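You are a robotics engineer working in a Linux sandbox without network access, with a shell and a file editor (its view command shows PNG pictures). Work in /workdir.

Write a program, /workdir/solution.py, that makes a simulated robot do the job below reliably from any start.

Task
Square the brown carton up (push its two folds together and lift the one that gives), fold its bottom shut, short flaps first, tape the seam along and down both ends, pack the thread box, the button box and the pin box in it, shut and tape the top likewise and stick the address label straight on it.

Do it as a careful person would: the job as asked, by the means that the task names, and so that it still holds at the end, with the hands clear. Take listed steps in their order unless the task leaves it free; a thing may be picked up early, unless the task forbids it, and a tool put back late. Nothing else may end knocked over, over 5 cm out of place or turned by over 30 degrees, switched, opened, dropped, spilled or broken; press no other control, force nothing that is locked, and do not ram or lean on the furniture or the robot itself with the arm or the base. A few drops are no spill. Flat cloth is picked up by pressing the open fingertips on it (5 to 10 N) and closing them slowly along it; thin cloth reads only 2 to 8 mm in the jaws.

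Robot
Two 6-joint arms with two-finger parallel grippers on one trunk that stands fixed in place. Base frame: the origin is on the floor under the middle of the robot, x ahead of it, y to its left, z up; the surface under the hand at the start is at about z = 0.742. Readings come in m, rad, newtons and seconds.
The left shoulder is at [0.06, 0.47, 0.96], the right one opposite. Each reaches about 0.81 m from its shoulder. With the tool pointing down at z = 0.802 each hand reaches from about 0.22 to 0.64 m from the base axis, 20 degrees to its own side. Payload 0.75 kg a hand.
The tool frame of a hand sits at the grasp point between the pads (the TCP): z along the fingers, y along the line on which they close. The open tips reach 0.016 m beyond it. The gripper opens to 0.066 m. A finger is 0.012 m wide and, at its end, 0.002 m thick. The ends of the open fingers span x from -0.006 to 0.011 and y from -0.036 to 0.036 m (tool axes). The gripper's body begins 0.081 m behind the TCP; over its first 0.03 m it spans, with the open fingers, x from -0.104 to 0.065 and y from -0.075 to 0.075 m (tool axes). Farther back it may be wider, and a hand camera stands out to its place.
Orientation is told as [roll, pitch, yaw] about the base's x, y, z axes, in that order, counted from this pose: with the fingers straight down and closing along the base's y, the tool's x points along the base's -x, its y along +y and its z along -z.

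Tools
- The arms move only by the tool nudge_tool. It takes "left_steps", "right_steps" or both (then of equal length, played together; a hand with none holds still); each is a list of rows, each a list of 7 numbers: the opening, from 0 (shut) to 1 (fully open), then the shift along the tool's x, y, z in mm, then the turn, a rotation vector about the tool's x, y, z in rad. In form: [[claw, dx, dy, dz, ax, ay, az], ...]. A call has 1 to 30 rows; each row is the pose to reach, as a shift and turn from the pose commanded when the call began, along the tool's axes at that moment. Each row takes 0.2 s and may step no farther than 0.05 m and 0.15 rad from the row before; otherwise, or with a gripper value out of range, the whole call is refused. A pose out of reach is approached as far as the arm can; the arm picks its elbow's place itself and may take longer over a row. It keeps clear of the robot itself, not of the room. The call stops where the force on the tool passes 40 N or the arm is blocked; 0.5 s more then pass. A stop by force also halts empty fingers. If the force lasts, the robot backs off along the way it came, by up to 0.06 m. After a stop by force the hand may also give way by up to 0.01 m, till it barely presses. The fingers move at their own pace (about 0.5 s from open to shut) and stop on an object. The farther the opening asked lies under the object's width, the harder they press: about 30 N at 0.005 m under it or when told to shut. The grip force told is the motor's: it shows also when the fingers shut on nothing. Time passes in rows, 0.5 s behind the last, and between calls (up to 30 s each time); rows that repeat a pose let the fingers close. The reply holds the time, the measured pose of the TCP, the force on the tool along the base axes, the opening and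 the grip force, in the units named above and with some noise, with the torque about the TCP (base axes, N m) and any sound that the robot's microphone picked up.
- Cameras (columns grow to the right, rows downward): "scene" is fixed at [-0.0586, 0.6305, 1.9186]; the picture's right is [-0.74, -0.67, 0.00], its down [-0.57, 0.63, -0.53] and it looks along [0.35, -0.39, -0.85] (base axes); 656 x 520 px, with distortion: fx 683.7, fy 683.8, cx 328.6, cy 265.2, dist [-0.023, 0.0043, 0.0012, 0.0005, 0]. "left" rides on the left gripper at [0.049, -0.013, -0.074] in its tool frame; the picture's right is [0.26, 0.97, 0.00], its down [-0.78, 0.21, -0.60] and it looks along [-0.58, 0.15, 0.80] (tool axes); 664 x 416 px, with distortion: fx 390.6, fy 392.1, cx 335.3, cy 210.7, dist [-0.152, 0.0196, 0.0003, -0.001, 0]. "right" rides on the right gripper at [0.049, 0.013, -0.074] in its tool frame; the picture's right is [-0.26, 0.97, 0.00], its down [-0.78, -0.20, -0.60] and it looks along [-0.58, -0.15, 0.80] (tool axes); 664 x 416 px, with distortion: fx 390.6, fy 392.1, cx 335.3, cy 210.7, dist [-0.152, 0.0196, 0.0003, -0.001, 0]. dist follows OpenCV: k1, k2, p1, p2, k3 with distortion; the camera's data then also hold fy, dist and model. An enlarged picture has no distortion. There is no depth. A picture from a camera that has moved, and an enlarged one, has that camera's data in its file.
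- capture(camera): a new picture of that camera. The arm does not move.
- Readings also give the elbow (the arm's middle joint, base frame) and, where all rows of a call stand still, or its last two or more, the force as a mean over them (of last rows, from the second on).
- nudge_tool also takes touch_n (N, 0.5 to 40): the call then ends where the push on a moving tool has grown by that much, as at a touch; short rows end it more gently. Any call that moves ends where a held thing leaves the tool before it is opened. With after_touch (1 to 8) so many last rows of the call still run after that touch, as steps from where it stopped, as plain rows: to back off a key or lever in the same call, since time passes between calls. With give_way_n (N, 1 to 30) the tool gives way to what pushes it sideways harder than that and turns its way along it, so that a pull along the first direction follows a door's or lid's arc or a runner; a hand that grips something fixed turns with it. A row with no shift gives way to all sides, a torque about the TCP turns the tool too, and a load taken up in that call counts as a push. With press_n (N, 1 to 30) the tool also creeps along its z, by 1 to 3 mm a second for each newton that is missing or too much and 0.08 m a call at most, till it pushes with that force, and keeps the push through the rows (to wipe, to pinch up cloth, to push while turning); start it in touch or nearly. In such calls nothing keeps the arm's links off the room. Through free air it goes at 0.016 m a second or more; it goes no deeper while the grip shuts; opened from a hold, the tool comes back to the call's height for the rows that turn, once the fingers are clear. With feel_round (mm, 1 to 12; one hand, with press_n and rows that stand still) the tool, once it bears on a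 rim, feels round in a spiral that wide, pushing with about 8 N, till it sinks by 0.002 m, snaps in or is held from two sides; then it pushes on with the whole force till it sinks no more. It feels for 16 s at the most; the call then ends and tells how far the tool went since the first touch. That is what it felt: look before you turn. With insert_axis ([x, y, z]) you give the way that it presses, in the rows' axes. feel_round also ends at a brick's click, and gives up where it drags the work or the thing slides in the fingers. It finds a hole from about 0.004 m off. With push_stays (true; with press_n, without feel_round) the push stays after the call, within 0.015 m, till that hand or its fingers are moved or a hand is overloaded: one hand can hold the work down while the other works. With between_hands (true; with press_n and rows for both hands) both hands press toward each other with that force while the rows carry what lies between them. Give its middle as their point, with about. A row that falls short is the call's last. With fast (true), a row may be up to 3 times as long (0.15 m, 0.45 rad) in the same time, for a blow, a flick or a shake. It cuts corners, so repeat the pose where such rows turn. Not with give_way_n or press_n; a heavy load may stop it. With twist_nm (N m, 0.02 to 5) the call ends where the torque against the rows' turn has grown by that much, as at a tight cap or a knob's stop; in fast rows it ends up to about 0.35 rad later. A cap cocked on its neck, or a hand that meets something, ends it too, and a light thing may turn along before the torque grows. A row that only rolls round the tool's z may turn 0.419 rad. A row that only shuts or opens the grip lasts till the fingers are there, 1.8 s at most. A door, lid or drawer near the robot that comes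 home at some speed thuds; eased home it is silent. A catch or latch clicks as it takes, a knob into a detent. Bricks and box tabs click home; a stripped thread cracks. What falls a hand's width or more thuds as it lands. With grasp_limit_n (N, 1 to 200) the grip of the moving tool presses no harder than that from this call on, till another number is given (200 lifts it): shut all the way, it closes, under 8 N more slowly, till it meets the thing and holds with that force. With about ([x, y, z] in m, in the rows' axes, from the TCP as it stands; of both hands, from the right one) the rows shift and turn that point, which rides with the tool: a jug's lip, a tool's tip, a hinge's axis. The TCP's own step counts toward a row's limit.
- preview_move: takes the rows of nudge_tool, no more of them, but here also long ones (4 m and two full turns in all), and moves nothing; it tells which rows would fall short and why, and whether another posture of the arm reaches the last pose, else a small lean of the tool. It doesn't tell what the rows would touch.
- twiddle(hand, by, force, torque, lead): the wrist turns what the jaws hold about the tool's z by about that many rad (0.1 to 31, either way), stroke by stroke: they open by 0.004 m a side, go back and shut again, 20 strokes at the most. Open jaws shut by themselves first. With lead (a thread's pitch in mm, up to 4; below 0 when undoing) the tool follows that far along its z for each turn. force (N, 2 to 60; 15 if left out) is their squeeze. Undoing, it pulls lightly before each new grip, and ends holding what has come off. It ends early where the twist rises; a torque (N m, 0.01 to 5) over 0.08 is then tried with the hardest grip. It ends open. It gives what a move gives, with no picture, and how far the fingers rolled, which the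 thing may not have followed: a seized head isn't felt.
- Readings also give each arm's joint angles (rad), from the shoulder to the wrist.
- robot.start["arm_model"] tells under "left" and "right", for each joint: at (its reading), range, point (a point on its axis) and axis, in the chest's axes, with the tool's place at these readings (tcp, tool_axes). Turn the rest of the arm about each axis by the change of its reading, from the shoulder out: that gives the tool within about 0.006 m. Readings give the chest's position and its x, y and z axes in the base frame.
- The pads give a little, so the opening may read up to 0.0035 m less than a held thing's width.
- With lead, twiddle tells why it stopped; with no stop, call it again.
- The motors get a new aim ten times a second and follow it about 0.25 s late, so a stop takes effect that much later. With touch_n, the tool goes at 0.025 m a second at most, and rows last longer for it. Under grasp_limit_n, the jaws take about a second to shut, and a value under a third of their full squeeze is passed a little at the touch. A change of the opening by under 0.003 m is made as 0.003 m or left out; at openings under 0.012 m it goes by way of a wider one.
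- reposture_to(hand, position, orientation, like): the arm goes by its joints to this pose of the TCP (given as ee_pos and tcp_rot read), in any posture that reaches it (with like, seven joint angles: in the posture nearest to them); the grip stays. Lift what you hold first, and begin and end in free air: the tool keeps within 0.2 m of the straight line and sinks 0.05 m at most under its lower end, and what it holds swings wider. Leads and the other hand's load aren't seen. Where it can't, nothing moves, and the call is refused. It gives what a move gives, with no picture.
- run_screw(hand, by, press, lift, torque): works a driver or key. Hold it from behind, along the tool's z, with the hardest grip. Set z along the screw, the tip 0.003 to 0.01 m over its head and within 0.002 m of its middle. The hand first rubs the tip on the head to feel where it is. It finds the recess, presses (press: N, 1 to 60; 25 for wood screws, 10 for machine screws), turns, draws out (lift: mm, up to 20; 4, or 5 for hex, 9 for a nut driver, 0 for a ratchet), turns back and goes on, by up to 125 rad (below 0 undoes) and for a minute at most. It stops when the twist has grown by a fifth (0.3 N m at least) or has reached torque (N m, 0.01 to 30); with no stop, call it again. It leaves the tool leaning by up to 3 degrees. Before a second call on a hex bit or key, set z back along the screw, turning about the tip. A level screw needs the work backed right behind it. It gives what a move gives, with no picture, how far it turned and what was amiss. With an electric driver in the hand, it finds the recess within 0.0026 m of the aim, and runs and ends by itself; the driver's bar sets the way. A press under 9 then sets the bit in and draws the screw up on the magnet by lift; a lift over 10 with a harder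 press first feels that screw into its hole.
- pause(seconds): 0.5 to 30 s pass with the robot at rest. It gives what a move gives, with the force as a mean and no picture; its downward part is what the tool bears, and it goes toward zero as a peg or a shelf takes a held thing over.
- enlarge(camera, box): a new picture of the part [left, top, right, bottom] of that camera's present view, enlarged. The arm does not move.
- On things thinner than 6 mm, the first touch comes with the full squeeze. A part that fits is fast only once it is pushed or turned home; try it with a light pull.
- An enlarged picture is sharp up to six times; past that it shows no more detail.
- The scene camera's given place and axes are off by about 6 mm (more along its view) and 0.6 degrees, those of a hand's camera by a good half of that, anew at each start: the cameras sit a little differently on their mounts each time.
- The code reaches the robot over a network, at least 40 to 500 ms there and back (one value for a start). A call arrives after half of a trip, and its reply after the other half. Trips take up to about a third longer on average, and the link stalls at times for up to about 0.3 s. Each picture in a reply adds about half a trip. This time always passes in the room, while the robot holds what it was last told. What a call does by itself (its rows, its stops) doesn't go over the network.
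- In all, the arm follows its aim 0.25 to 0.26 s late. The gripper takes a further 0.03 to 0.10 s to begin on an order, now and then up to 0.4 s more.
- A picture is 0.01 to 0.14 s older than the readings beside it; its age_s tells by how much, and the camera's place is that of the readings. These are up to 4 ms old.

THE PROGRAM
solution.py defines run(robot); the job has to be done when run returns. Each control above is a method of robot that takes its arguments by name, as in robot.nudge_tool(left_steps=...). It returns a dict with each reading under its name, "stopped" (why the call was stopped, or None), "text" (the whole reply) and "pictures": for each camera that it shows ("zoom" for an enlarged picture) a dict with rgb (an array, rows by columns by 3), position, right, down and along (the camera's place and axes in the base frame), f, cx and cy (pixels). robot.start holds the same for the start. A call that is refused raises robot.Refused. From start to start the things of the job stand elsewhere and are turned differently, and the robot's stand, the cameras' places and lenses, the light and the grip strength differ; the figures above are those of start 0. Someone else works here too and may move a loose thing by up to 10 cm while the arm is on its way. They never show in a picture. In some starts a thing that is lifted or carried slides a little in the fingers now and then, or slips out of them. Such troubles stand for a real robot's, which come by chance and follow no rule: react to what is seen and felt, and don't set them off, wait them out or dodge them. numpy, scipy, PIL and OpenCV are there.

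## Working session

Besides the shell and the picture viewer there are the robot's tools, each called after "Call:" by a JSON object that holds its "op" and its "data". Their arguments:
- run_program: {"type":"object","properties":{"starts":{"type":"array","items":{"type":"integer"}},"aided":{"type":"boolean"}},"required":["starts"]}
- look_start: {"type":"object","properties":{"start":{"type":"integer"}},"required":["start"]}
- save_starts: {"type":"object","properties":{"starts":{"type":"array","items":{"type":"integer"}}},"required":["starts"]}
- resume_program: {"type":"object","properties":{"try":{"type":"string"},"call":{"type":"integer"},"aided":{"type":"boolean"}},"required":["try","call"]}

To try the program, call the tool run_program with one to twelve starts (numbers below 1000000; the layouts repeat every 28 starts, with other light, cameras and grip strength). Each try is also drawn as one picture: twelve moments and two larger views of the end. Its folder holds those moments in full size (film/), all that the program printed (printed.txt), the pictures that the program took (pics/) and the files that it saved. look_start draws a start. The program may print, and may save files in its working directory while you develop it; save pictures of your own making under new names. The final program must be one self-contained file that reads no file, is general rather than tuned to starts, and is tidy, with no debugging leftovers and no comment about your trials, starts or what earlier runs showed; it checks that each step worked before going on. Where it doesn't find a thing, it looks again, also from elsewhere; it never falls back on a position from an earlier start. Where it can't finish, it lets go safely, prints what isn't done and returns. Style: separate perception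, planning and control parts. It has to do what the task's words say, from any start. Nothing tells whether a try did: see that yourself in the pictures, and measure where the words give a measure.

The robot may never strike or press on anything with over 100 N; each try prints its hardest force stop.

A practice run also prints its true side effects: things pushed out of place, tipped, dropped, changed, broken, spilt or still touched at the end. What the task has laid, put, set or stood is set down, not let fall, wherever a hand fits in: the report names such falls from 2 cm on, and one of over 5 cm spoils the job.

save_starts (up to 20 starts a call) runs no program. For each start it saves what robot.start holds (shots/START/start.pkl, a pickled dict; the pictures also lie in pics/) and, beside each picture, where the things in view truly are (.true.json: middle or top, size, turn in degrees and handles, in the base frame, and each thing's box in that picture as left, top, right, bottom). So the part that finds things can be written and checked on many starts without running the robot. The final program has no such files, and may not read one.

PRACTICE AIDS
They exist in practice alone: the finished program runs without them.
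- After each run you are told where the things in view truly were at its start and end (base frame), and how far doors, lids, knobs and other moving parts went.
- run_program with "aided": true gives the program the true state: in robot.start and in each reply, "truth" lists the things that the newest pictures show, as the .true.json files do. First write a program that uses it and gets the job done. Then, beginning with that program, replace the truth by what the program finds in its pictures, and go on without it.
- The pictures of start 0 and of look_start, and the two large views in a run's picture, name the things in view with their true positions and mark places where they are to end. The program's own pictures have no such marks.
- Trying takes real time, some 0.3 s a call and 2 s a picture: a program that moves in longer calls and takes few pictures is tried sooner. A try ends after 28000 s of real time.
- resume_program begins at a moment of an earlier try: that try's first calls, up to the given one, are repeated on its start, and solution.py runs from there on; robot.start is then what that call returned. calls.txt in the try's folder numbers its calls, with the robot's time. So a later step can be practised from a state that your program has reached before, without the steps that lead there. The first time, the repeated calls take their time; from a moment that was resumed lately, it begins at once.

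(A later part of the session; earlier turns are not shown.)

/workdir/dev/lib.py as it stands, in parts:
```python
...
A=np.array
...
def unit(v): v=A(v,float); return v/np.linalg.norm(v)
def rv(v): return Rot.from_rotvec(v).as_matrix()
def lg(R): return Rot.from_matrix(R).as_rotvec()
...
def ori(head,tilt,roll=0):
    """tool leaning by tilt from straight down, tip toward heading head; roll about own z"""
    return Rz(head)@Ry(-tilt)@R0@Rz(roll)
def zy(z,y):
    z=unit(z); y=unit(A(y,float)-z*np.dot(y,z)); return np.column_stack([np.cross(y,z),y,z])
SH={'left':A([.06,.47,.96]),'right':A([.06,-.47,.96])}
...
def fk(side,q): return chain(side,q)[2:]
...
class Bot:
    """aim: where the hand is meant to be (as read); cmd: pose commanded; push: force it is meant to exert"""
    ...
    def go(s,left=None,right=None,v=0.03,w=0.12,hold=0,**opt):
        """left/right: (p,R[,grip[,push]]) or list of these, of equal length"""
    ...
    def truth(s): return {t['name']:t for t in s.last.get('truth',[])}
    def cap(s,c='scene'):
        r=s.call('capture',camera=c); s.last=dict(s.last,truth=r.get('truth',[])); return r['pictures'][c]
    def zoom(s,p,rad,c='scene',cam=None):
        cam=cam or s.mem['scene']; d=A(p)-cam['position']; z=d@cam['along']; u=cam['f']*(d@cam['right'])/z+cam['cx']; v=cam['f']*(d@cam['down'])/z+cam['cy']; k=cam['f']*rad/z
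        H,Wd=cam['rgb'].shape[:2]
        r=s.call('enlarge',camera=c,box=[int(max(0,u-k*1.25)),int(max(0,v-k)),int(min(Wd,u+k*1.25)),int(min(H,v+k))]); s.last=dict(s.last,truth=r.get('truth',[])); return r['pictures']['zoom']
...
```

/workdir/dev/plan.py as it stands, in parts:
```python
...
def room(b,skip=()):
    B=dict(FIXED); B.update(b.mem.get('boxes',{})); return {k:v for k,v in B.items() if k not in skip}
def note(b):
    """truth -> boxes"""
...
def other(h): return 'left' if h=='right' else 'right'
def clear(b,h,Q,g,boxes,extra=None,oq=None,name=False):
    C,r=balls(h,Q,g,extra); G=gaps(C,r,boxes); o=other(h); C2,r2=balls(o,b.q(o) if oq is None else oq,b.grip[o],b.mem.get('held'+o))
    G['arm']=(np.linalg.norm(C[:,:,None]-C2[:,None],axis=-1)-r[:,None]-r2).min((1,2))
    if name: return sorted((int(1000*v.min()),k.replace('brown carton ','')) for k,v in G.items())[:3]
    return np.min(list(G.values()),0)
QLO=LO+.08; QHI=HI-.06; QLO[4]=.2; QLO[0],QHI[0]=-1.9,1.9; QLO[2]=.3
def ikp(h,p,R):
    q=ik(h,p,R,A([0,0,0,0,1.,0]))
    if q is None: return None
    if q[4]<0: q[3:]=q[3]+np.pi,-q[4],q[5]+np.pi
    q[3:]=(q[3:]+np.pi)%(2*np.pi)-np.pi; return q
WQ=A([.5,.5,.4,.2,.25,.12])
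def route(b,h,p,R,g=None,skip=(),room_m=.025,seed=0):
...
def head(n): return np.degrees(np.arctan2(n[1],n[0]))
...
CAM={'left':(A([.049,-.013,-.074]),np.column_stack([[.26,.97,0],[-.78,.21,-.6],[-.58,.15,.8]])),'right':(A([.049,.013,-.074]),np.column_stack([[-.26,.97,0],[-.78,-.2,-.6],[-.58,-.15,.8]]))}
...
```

View /workdir/view/a.png

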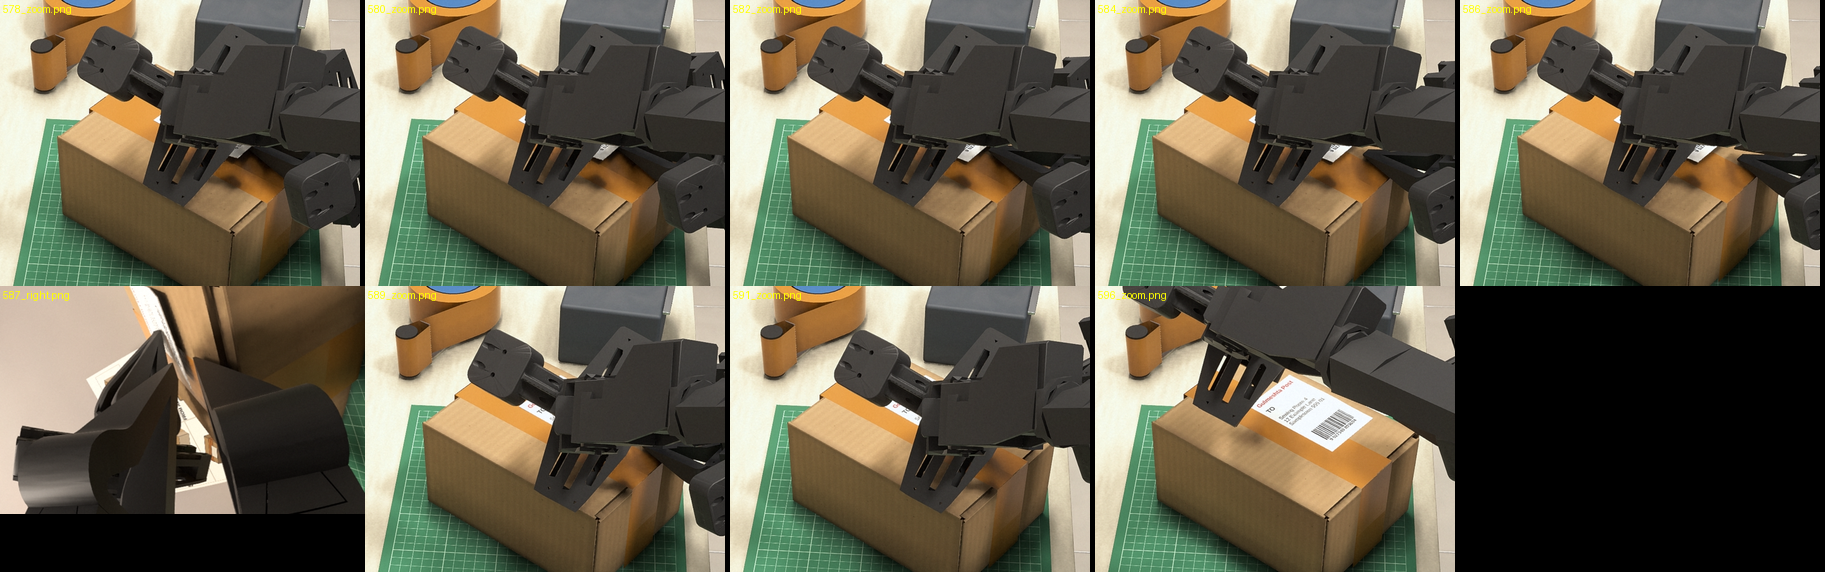

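```bash
cd /workdir; cp solution.py dev/exp_label.py
cat > solution.py <<'E'
import sys; sys.path.insert(0,'/workdir/dev')
from steps import *
def run(robot):
    b=Bot(robot); b.cap(); note(b); rng=np.random.default_rng(1); D=[]; T=b.truth(); C=A(T['brown carton']['centre'])-.04*Y
    b.mem['boxes']['flat']=(A([.45,0,.76]),A([.3,.6,.03]),np.eye(3))
    def keep(h,pic): D.append(dict(h=h,pic=pic,q=b.q(h) if h in SH else None,r={k:v for k,v in b.last.items() if k!='pictures'}))
    for h in SH:
        o=other(h); sg=1 if o=='left' else -1; route(b,o,A([.3,.62*sg,1.05]),ori(30*sg,30,0),1.)
        if h=='right': pass
        o3,M=CAM[h]; M=rv(lg(M)); Q=[]
        while len(Q)<26:
            t=C+rng.normal(size=3)*[.05,.08,0]; a=unit(A([0,0,-1.])+rng.normal(size=3)*[.55,.55,0]); R=zy(a,rng.normal(size=3))@M.T; q=ikp(h,t-a*rng.uniform(.22,.36)-R@o3,R)
            if q is not None and (q>QLO+.1).all() and (q<QHI-.05).all() and clear(b,h,A([q]),1.,room(b))[0]>.04: Q.append(q)
        q=b.q(h)
        while Q:
            q=Q.pop(int(np.argmin([np.linalg.norm((x-q)*WQ) for x in Q]))); route(b,h,*fk(h,q),1.); keep(h,b.cap(h))
            if len(Q)%9==0:
                for s in (1,-1):
                    b.go(**{h:[fk(h,q+s*.04),fk(h,q)]}); keep(h,b.cap(h))
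    route(b,'right',A([.3,-.62,1.05]),ori(-30,30,0),1.)
    keep('scene',b.cap()); keep('zoom',b.zoom(C,.25))
    for d in ((.1,.1),(.1,-.1),(-.1,.1),(-.1,-.1)): keep('zoom',b.zoom(C+[*d,0],.13))
    pickle.dump(D,open('data.pkl','wb'))
E
python dev/fake.py 15; tail -3 /tmp/fake/log.txt | cut -c1-200
```

```text
dry run ok
```

```bash
cd /workdir; ls; wc -l dev/*.py; cat solution.py
```

```text
dev
pics
runs
shots
solution.py
start0
view
   13 dev/exp_label.py
   43 dev/fake.py
   17 dev/fitk.py
  197 dev/lib.py
   53 dev/model.py
   11 dev/mont.py
   31 dev/packopt.py
  117 dev/plan.py
   17 dev/rect.py
  133 dev/steps.py
   10 dev/tab.py
  642 total
import sys; sys.path.insert(0,'/workdir/dev')
from steps import *
def run(robot):
    b=Bot(robot); b.cap(); note(b); rng=np.random.default_rng(1); D=[]; T=b.truth(); C=A(T['brown carton']['centre'])-.04*Y
    b.mem['boxes']['flat']=(A([.45,0,.76]),A([.3,.6,.03]),np.eye(3))
    def keep(h,pic): D.append(dict(h=h,pic=pic,q=b.q(h) if h in SH else None,r={k:v for k,v in b.last.items() if k!='pictures'}))
    for h in SH:
        o=other(h); sg=1 if o=='left' else -1; route(b,o,A([.3,.62*sg,1.05]),ori(30*sg,30,0),1.)
        if h=='right': pass
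        o3,M=CAM[h]; M=rv(lg(M)); Q=[]
        while len(Q)<26:
            t=C+rng.normal(size=3)*[.05,.08,0]; a=unit(A([0,0,-1.])+rng.normal(size=3)*[.55,.55,0]); R=zy(a,rng.normal(size=3))@M.T; q=ikp(h,t-a*rng.uniform(.22,.36)-R@o3,R)
            if q is not None and (q>QLO+.1).all() and (q<QHI-.05).all() and clear(b,h,A([q]),1.,room(b))[0]>.04: Q.append(q)
        q=b.q(h)
        while Q:
            q=Q.pop(int(np.argmin([np.linalg.norm((x-q)*WQ) for x in Q]))); route(b,h,*fk(h,q),1.); keep(h,b.cap(h))
            if len(Q)%9==0:
                for s in (1,-1):
                    b.go(**{h:[fk(h,q+s*.04),fk(h,q)]}); keep(h,b.cap(h))
    route(b,'right',A([.3,-.62,1.05]),ori(-30,30,0),1.)
    keep('scene',b.cap()); keep('zoom',b.zoom(C,.25))
    for d in ((.1,.1),(.1,-.1),(-.1,.1),(-.1,-.1)): keep('zoom',b.zoom(C+[*d,0],.13))
    pickle.dump(D,open('data.pkl','wb'))
```

```bash
cd /workdir; cat dev/lib.py
```

```text
import numpy as np, pickle, os, sys
from scipy.spatial.transform import Rotation as Rot
np.set_printoptions(precision=4,suppress=True,linewidth=200)
A=np.array
R0=np.diag([-1.,1,-1]); X,Y,Z=np.eye(3)
def unit(v): v=A(v,float); return v/np.linalg.norm(v)
def rv(v): return Rot.from_rotvec(v).as_matrix()
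def lg(R): return Rot.from_matrix(R).as_rotvec()
def Rz(a): return rv([0,0,np.radians(a)])
def Rx(a): return rv([np.radians(a),0,0])
def Ry(a): return rv([0,np.radians(a),0])
def from_rpy(r): return Rot.from_euler('xyz',r).as_matrix()@R0
def to_rpy(R): return Rot.from_matrix(R@R0).as_euler('xyz')
def ori(head,tilt,roll=0):
    """tool leaning by tilt from straight down, tip toward heading head; roll about own z"""
    return Rz(head)@Ry(-tilt)@R0@Rz(roll)
def zy(z,y):
    z=unit(z); y=unit(A(y,float)-z*np.dot(y,z)); return np.column_stack([np.cross(y,z),y,z])
SH={'left':A([.06,.47,.96]),'right':A([.06,-.47,.96])}
LO=A([-3.05,-1.815,.035,-3.05,-1.83,-3.05]); HI=A([3.05,1.2217,3.1,3.05,2.199,3.05])
def ik(side,p,R,near=None):
    w=A(p)-0.2*R[:,2]-SH[side]; az=np.arctan2(w[1],w[0]); r=np.hypot(w[0],w[1]); d=np.hypot(r,w[2])
    if d>0.6055: return None
    a=np.arctan2(r,w[2])-np.arccos((0.3058**2+d*d-.09)/(2*.3058*d))
    f=np.arctan2(r-.3058*np.sin(a),w[2]-.3058*np.cos(a))
    q1=a-.196; q3=f-q1
    M=(rv([0,0,az])@rv([0,f,0])).T@R
    e=A([np.arctan2(M[1,2],M[0,2]),np.arccos(np.clip(M[2,2],-1,1)),np.arctan2(M[2,1],-M[2,0])])
    n=A([0,1,0.]) if near is None else near[3:]
    c=[n+(x-n+np.pi)%(2*np.pi)-np.pi for x in (e,A([e[0]+np.pi,-e[1],e[2]+np.pi]))]
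    return np.r_[az,q1,q3,min(c,key=lambda x:np.abs(x-n).sum())]
def chain(side,q):
    S=SH[side]; Ra=rv([0,0,q[0]]); ay=Ra[:,1]
    E=S+Ra@rv([0,q[1]+.196,0])[:,2]*.3058; F=Ra@rv([0,q[1]+q[2],0]); W=E+.3*F[:,2]
    G=F@rv([0,0,q[3]]); Rt=G@rv([0,q[4],0]); P=W+.2*Rt[:,2]
    return A([Z,ay,ay,F[:,2],G[:,1],Rt[:,2]]),A([S,S,E,W,W,W]),P,Rt@rv([0,0,q[5]])
def fk(side,q): return chain(side,q)[2:]
def jac(side,q):
    ax,pt,P,R=chain(side,q); return np.c_[np.cross(ax,P-pt),ax].T
KP=A([75,380,400,65,170,30.]); FR=A([.003,.013,.007,.004,.005,.007])
LOAD={'left':(0,np.zeros(3)),'right':(0,np.zeros(3))}
def grav(side,q):
    ax,pt,P,R=chain(side,q); S,E,W=pt[0],pt[2],pt[3]; t=np.zeros(6)
    for m,c,n in ((.79,S+(E-S)*.69,2),(.73,E+(W-E)*.62,4),(.705,W+.1*R[:,2]-.008*R[:,0],6),(LOAD[side][0],P+R@LOAD[side][1],6)):
        t[:n]+=(ax[:n]*np.cross(c-pt[:n],[0,0,-9.81*m])).sum(1)
    return t
LOG=open('log.txt','a',buffering=1); TR=open('trace.pkl','ab')
def log(*a): print(*a,file=LOG)
SKIP=('left_','right_','time_s','chest','left joints','right joints','stops so far')
class Bot:
    """aim: where the hand is meant to be (as read); cmd: pose commanded; push: force it is meant to exert"""
    KEYS=('cmd','aim','grip','n','dir','push','mem','bias')
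    def __init__(s,robot,state=None):
        s.r=robot; s.last=robot.start; s.n=0; s.mem={}
        if state: s.__dict__.update(pickle.load(open(state,'rb')))
        else:
            s.cmd={h:(A(s.last[h+'_ee_pos']),R0.copy()) for h in SH}; s.grip={h:1. for h in SH}
            s.aim={h:s.pose(h) for h in SH}; s.dir={h:np.zeros(6) for h in SH}; s.push={h:np.zeros(3) for h in SH}
            s.mem['scene']=robot.start['pictures']['scene']
            s.bias={h:np.zeros(6) for h in SH}
            for h in SH: s.sync(h,s.pose(h)[0]+.02*Z,R0)
    def sync(s,h,p,R,**k):
        s.call('reposture_to',hand=h,position=[float(x) for x in p],orientation=[float(x) for x in to_rpy(R)],**k)
        s.cmd[h]=(A(p,float),R.copy()); s.aim[h]=s.pose(h); s.push[h]=np.zeros(3); s.bias[h]=np.zeros(6)
        q=s.q(h); s.dir[h]=np.clip((ik(h,p,R,q)-q+grav(h,q)/KP)/FR,-1,1)
    def settle(s,*hs,tol=.001,n=3):
        for i in range(n):
            W={}
            for h in hs:
                p,R=s.pose(h)
                if np.linalg.norm(p-s.aim[h][0])>tol:
                    q=s.q(h); e=ik(h,*s.aim[h],q)-q; e[np.abs(e)<.001]=0
                    d=np.where(e!=0,np.sign(e),s.dir[h]); s.bias[h]=s.bias[h]+e*np.where(d*s.dir[h]>0,1,.5); s.dir[h]=d; W[h]=s.aim[h]
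            if not W: break
            s.go(**W)
    def point(s,h,pose=None):
        p,R=pose or s.pose(h); return p+R@s.mem.get('at'+h,np.zeros(3))
    def trim(s,h,normal=np.zeros(3),tol=.002,n=3):
        for i in range(n):
            e=s.point(h,s.aim[h])-s.point(h); e-=normal*(e@normal)
            if np.linalg.norm(e)<tol or os.getcwd()=='/tmp/fake': break
            e*=min(1,.015/np.linalg.norm(e))
            q=s.q(h); s.bias[h]=s.bias[h]+ik(h,s.aim[h][0]+e*.9,s.aim[h][1],q)-ik(h,*s.aim[h],q); s.go(**{h:s.aim[h]})
    def save(s,name):
        pickle.dump({k:getattr(s,k) for k in s.KEYS},open(name+'.pkl','wb')); log('CKPT',name,'call',s.n); pickle.dump(s.last.get('truth',[]),open(name+'.truth','wb'))
    def call(s,name,**k):
        r=getattr(s.r,name)(**k); s.n+=1
        if 'left_ee_pos' in r: s.last=r
        if name!="nudge_tool" and r.get("heard"): log("   ! heard in",name,r["heard"])
        if name=='nudge_tool': pickle.dump((s.n,k,s.cmd,{a:b for a,b in r.items() if a!='pictures'}),TR); TR.flush()
        return r
    def pose(s,h): return A(s.last[h+'_ee_pos']),from_rpy(s.last[h+'_tcp_rot'])
    def q(s,h): return A(s.last[h+'_joint angles'])[[0,1,3,4,5,6]]*(A([-1,1,1,-1,1,-1]) if h=='left' else 1)
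    def force(s,h): return A(s.last[h+'_contact_force'])
    def go(s,left=None,right=None,v=0.03,w=0.12,hold=0,**opt):
        """left/right: (p,R[,grip[,push]]) or list of these, of equal length"""
        W={h:(x if isinstance(x,list) else [x]) for h,x in (('left',left),('right',right)) if x is not None}
        cur={h:(*s.aim[h],s.grip[h],s.push[h]) for h in W}; path={h:[] for h in W}
        for i in range(len(next(iter(W.values())))):
            n=1; nx={}
            for h in W:
                t=tuple(W[h][i])+(None,)*3; nx[h]=tuple(c if a is None else A(a,float) for a,c in zip(t,cur[h]))
                n=max(n,*(int(np.ceil(x-1e-6)) for x in (np.linalg.norm(nx[h][0]-cur[h][0])/v,np.linalg.norm(lg(cur[h][1].T@nx[h][1]))/w,np.linalg.norm(nx[h][3]-cur[h][3])/4)))
            for h in W:
                (p0,Ra,g0,f0),(p1,Rb,g1,f1)=cur[h],nx[h]; d=lg(Ra.T@Rb)
                path[h]+=[(p0+(p1-p0)*k/n,Ra@rv(d*k/n),g1,f0+(f1-f0)*k/n) for k in range(1,n+1)]
            cur=nx
        C={}
        for h in W:
            path[h]+=[path[h][-1]]*hold; q=ik(h,*s.aim[h],s.q(h)); d=s.dir[h]; C[h]=[]; prev=s.cmd[h]; f0=s.push[h]
            for i,(p,R,g,f) in enumerate(path[h]):
                q2=ik(h,p,R,q)
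                if q2 is None or (q2<LO).any() or (q2>HI).any(): raise RuntimeError(f'{h} unreachable row {i}/{len(path[h])} {p} {q2}')
                if np.abs(q2-q).max()>.6: log('   fast joint',h,i,q,q2)
                d=np.clip(d+(q2-q)/.003,-1,1) if s.mem.get('at'+h) is not None else np.clip(d+(q2-q+jac(h,q2)[:3].T@(f-f0)/KP)/.003,-1,1); q=q2; f0=f
                pc,Rc=fk(h,q+(jac(h,q).T@np.r_[f,np.cross(R@s.mem.get('at'+h,np.zeros(3)),f)]-grav(h,q))/KP+FR*d+s.bias[h])
                e=pc-prev[0]; t=lg(prev[1].T@Rc); prev=(prev[0]+e*min(1,.049/max(1e-9,np.linalg.norm(e))),prev[1]@rv(t*min(1,.148/max(1e-9,np.linalg.norm(t)))))
                C[h].append((*prev,g,d))
        N=len(path[h]); k=int(np.ceil(N/30)); m=int(np.ceil(N/k))
        for a in range(0,N,m):
            kw=dict(opt)
            for h in W:
                p0,Ra=s.cmd[h]
                kw[h+'_steps']=[[float(g),*map(float,1000*Ra.T@(p-p0)),*map(float,lg(Ra.T@R))] for p,R,g,d in C[h][a:a+m]]
            r=s.call('nudge_tool',**kw)
            extra=[l[:130] for l in r['text'].split('\n') if l and not l.startswith(SKIP) and 'as much as was asked' not in l]
            if extra: log('   !',s.n,extra)
            for h in W:
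                rows=C[h][a:a+m]; i=len(rows)-1
                if r['stopped'] or 'out of reach' in r['text']:
                    pm=s.pose(h)[0]; P=A([s.cmd[h][0]]+[x[0] for x in rows]); best=None
                    for j in range(len(rows)):
                        e=P[j+1]-P[j]; t=np.clip((pm-P[j])@e/max(e@e,1e-12),0,1); x=P[j]+t*e
                        if best is None or np.linalg.norm(x-pm)<best[0]: best=(np.linalg.norm(x-pm),j,x)
                    i=best[1]; s.cmd[h]=(best[2],rows[i][1]); s.aim[h]=(pm,path[h][a+i][1]); s.push[h]=np.zeros(3)
                else: s.cmd[h]=rows[i][:2]; s.aim[h]=path[h][a+i][:2]; s.push[h]=path[h][a+i][3]
                s.grip[h]=rows[i][2]; s.dir[h]=rows[i][3]
            if 'commanded pose is now the measured' in r['text']:
                s.cmd={h:s.pose(h) for h in SH}; s.aim=dict(s.cmd); s.push={h:np.zeros(3) for h in SH}
            if r['stopped'] or 'out of reach' in r['text']: return r
        return r
    def goq(s,h,p,R,g=None,near=None,**k):
        q0=ik(h,*s.aim[h],s.q(h)); q1=ik(h,p,R,q0 if near is None else near); n=int(np.abs(q1-q0).max()/.08)+1
        return s.go(**{h:[(*fk(h,q0+(q1-q0)*i/n),g) for i in range(1,n+1)]},**k)
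    def by(s,h,d,**k): return s.go(**{h:(s.aim[h][0]+d,None)},**k)
    def feel(s,h,d,dist=.03,step=.003):
        """steps along d till the hand stays behind; returns where it stopped"""
        d=unit(d); s.by(h,step*d); lag0=(s.aim[h][0]-s.pose(h)[0])@d
        for i in range(int(dist/step)):
            s.by(h,step*d); lag=(s.aim[h][0]-s.pose(h)[0])@d
            if lag-lag0>step*.9: log('      feel',h,s.pose(h)[0],round(lag*1000,1),s.force(h).round(1)); return s.pose(h)[0]
            lag0=min(lag,lag0+.0005)
    def show(s,tag='',*hs):
        o=f'[{s.n}] {tag} '
        for h in hs or SH:
            p,R=s.pose(h); o+=f"{h[0]} p{p} e{np.round((p-s.aim[h][0])*1000).astype(int)} r{np.round(np.degrees(lg(R@s.aim[h][1].T))).astype(int)} F{s.force(h).round().astype(int)} g{s.last[h+'_grip_width']*1000:.0f} | "
        log(o)
    def truth(s): return {t['name']:t for t in s.last.get('truth',[])}
    def cap(s,c='scene'):
        r=s.call('capture',camera=c); s.last=dict(s.last,truth=r.get('truth',[])); return r['pictures'][c]
    def zoom(s,p,rad,c='scene',cam=None):
        cam=cam or s.mem['scene']; d=A(p)-cam['position']; z=d@cam['along']; u=cam['f']*(d@cam['right'])/z+cam['cx']; v=cam['f']*(d@cam['down'])/z+cam['cy']; k=cam['f']*rad/z
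        H,Wd=cam['rgb'].shape[:2]
        r=s.call('enlarge',camera=c,box=[int(max(0,u-k*1.25)),int(max(0,v-k)),int(min(Wd,u+k*1.25)),int(min(H,v+k))]); s.last=dict(s.last,truth=r.get('truth',[])); return r['pictures']['zoom']
    def angles(s,tag=''):
        T=s.truth(); o=' '.join(f"{''.join(w[0] if w!='back' else 'K' for w in n.split()[2:])}={t['now']:.0f}" for n,t in sorted(T.items()) if 'now' in t and (abs(t['now'])>.9 and 'back wall' not in n))
        c=T.get('brown carton'); log('     ',tag,o, (c['centre'],c['yaw'],c['tilt']) if c else '')
def tip(p,R,d=0.016): return A(p,float)-d*R[:,2]
def tube(b):
    """truth: A corner on the table, u, v, wall angle"""
    b.cap(); T=b.truth(); c=T['brown carton']; u=Rz(c['yaw'])[:,0]; C=A(c['centre']); C[2]=.7454
    th=T['brown carton left wall']['now'] if 'brown carton left wall' in T else 180-T['brown carton back wall']['now']
    return C-.1*u,u,np.cross(Z,u),th,c['yaw']
def wall(u,t): t=np.radians(t); return np.cos(t)*u+np.sin(t)*Z

ROLLER=A([.141,-.0505,0]); 
def gunR(w,beta):
    W=Rz(w)[:,0]; T=np.cross(Z,W); g=-wall(T,beta); return np.column_stack([g,np.cross(-W,g),-W])
def gun_pose(t,R):
    """pose of the gun from its truth, R: first guess"""
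    from scipy.optimize import least_squares
    c=A(t['centre']); h=A(t['handles'][0])-c
    def f(x):
        Q=rv(x)@R; g=Q[:,0]
        return np.r_[(Q@[-.094,-.0175,0]-h)/.001,(Q[2,2]-np.cos(np.radians(t['tilt'])))/.01,g@Rz(t['yaw'])[:,1]/.01,x/.5]
    Q=rv(least_squares(f,np.zeros(3)).x)@R; return c+Q@ROLLER,Q

def margin(side,path,near=None):
    """worst joint margin and least |wrist pitch| along poses"""
    q=near; m=9; s=9
    for p,R,*_ in path:
        q=ik(side,p,R,q)
        if q is None: return -9,0,None
        m=min(m,(q-LO).min(),(HI-q).min()); s=min(s,abs(q[4]))
    return round(m,2),round(s,2),q
def lerp(a,b,n):
    d=lg(a[1].T@b[1]); return [(a[0]+(b[0]-a[0])*k/n,a[1]@rv(d*k/n)) for k in range(1,n+1)]
```

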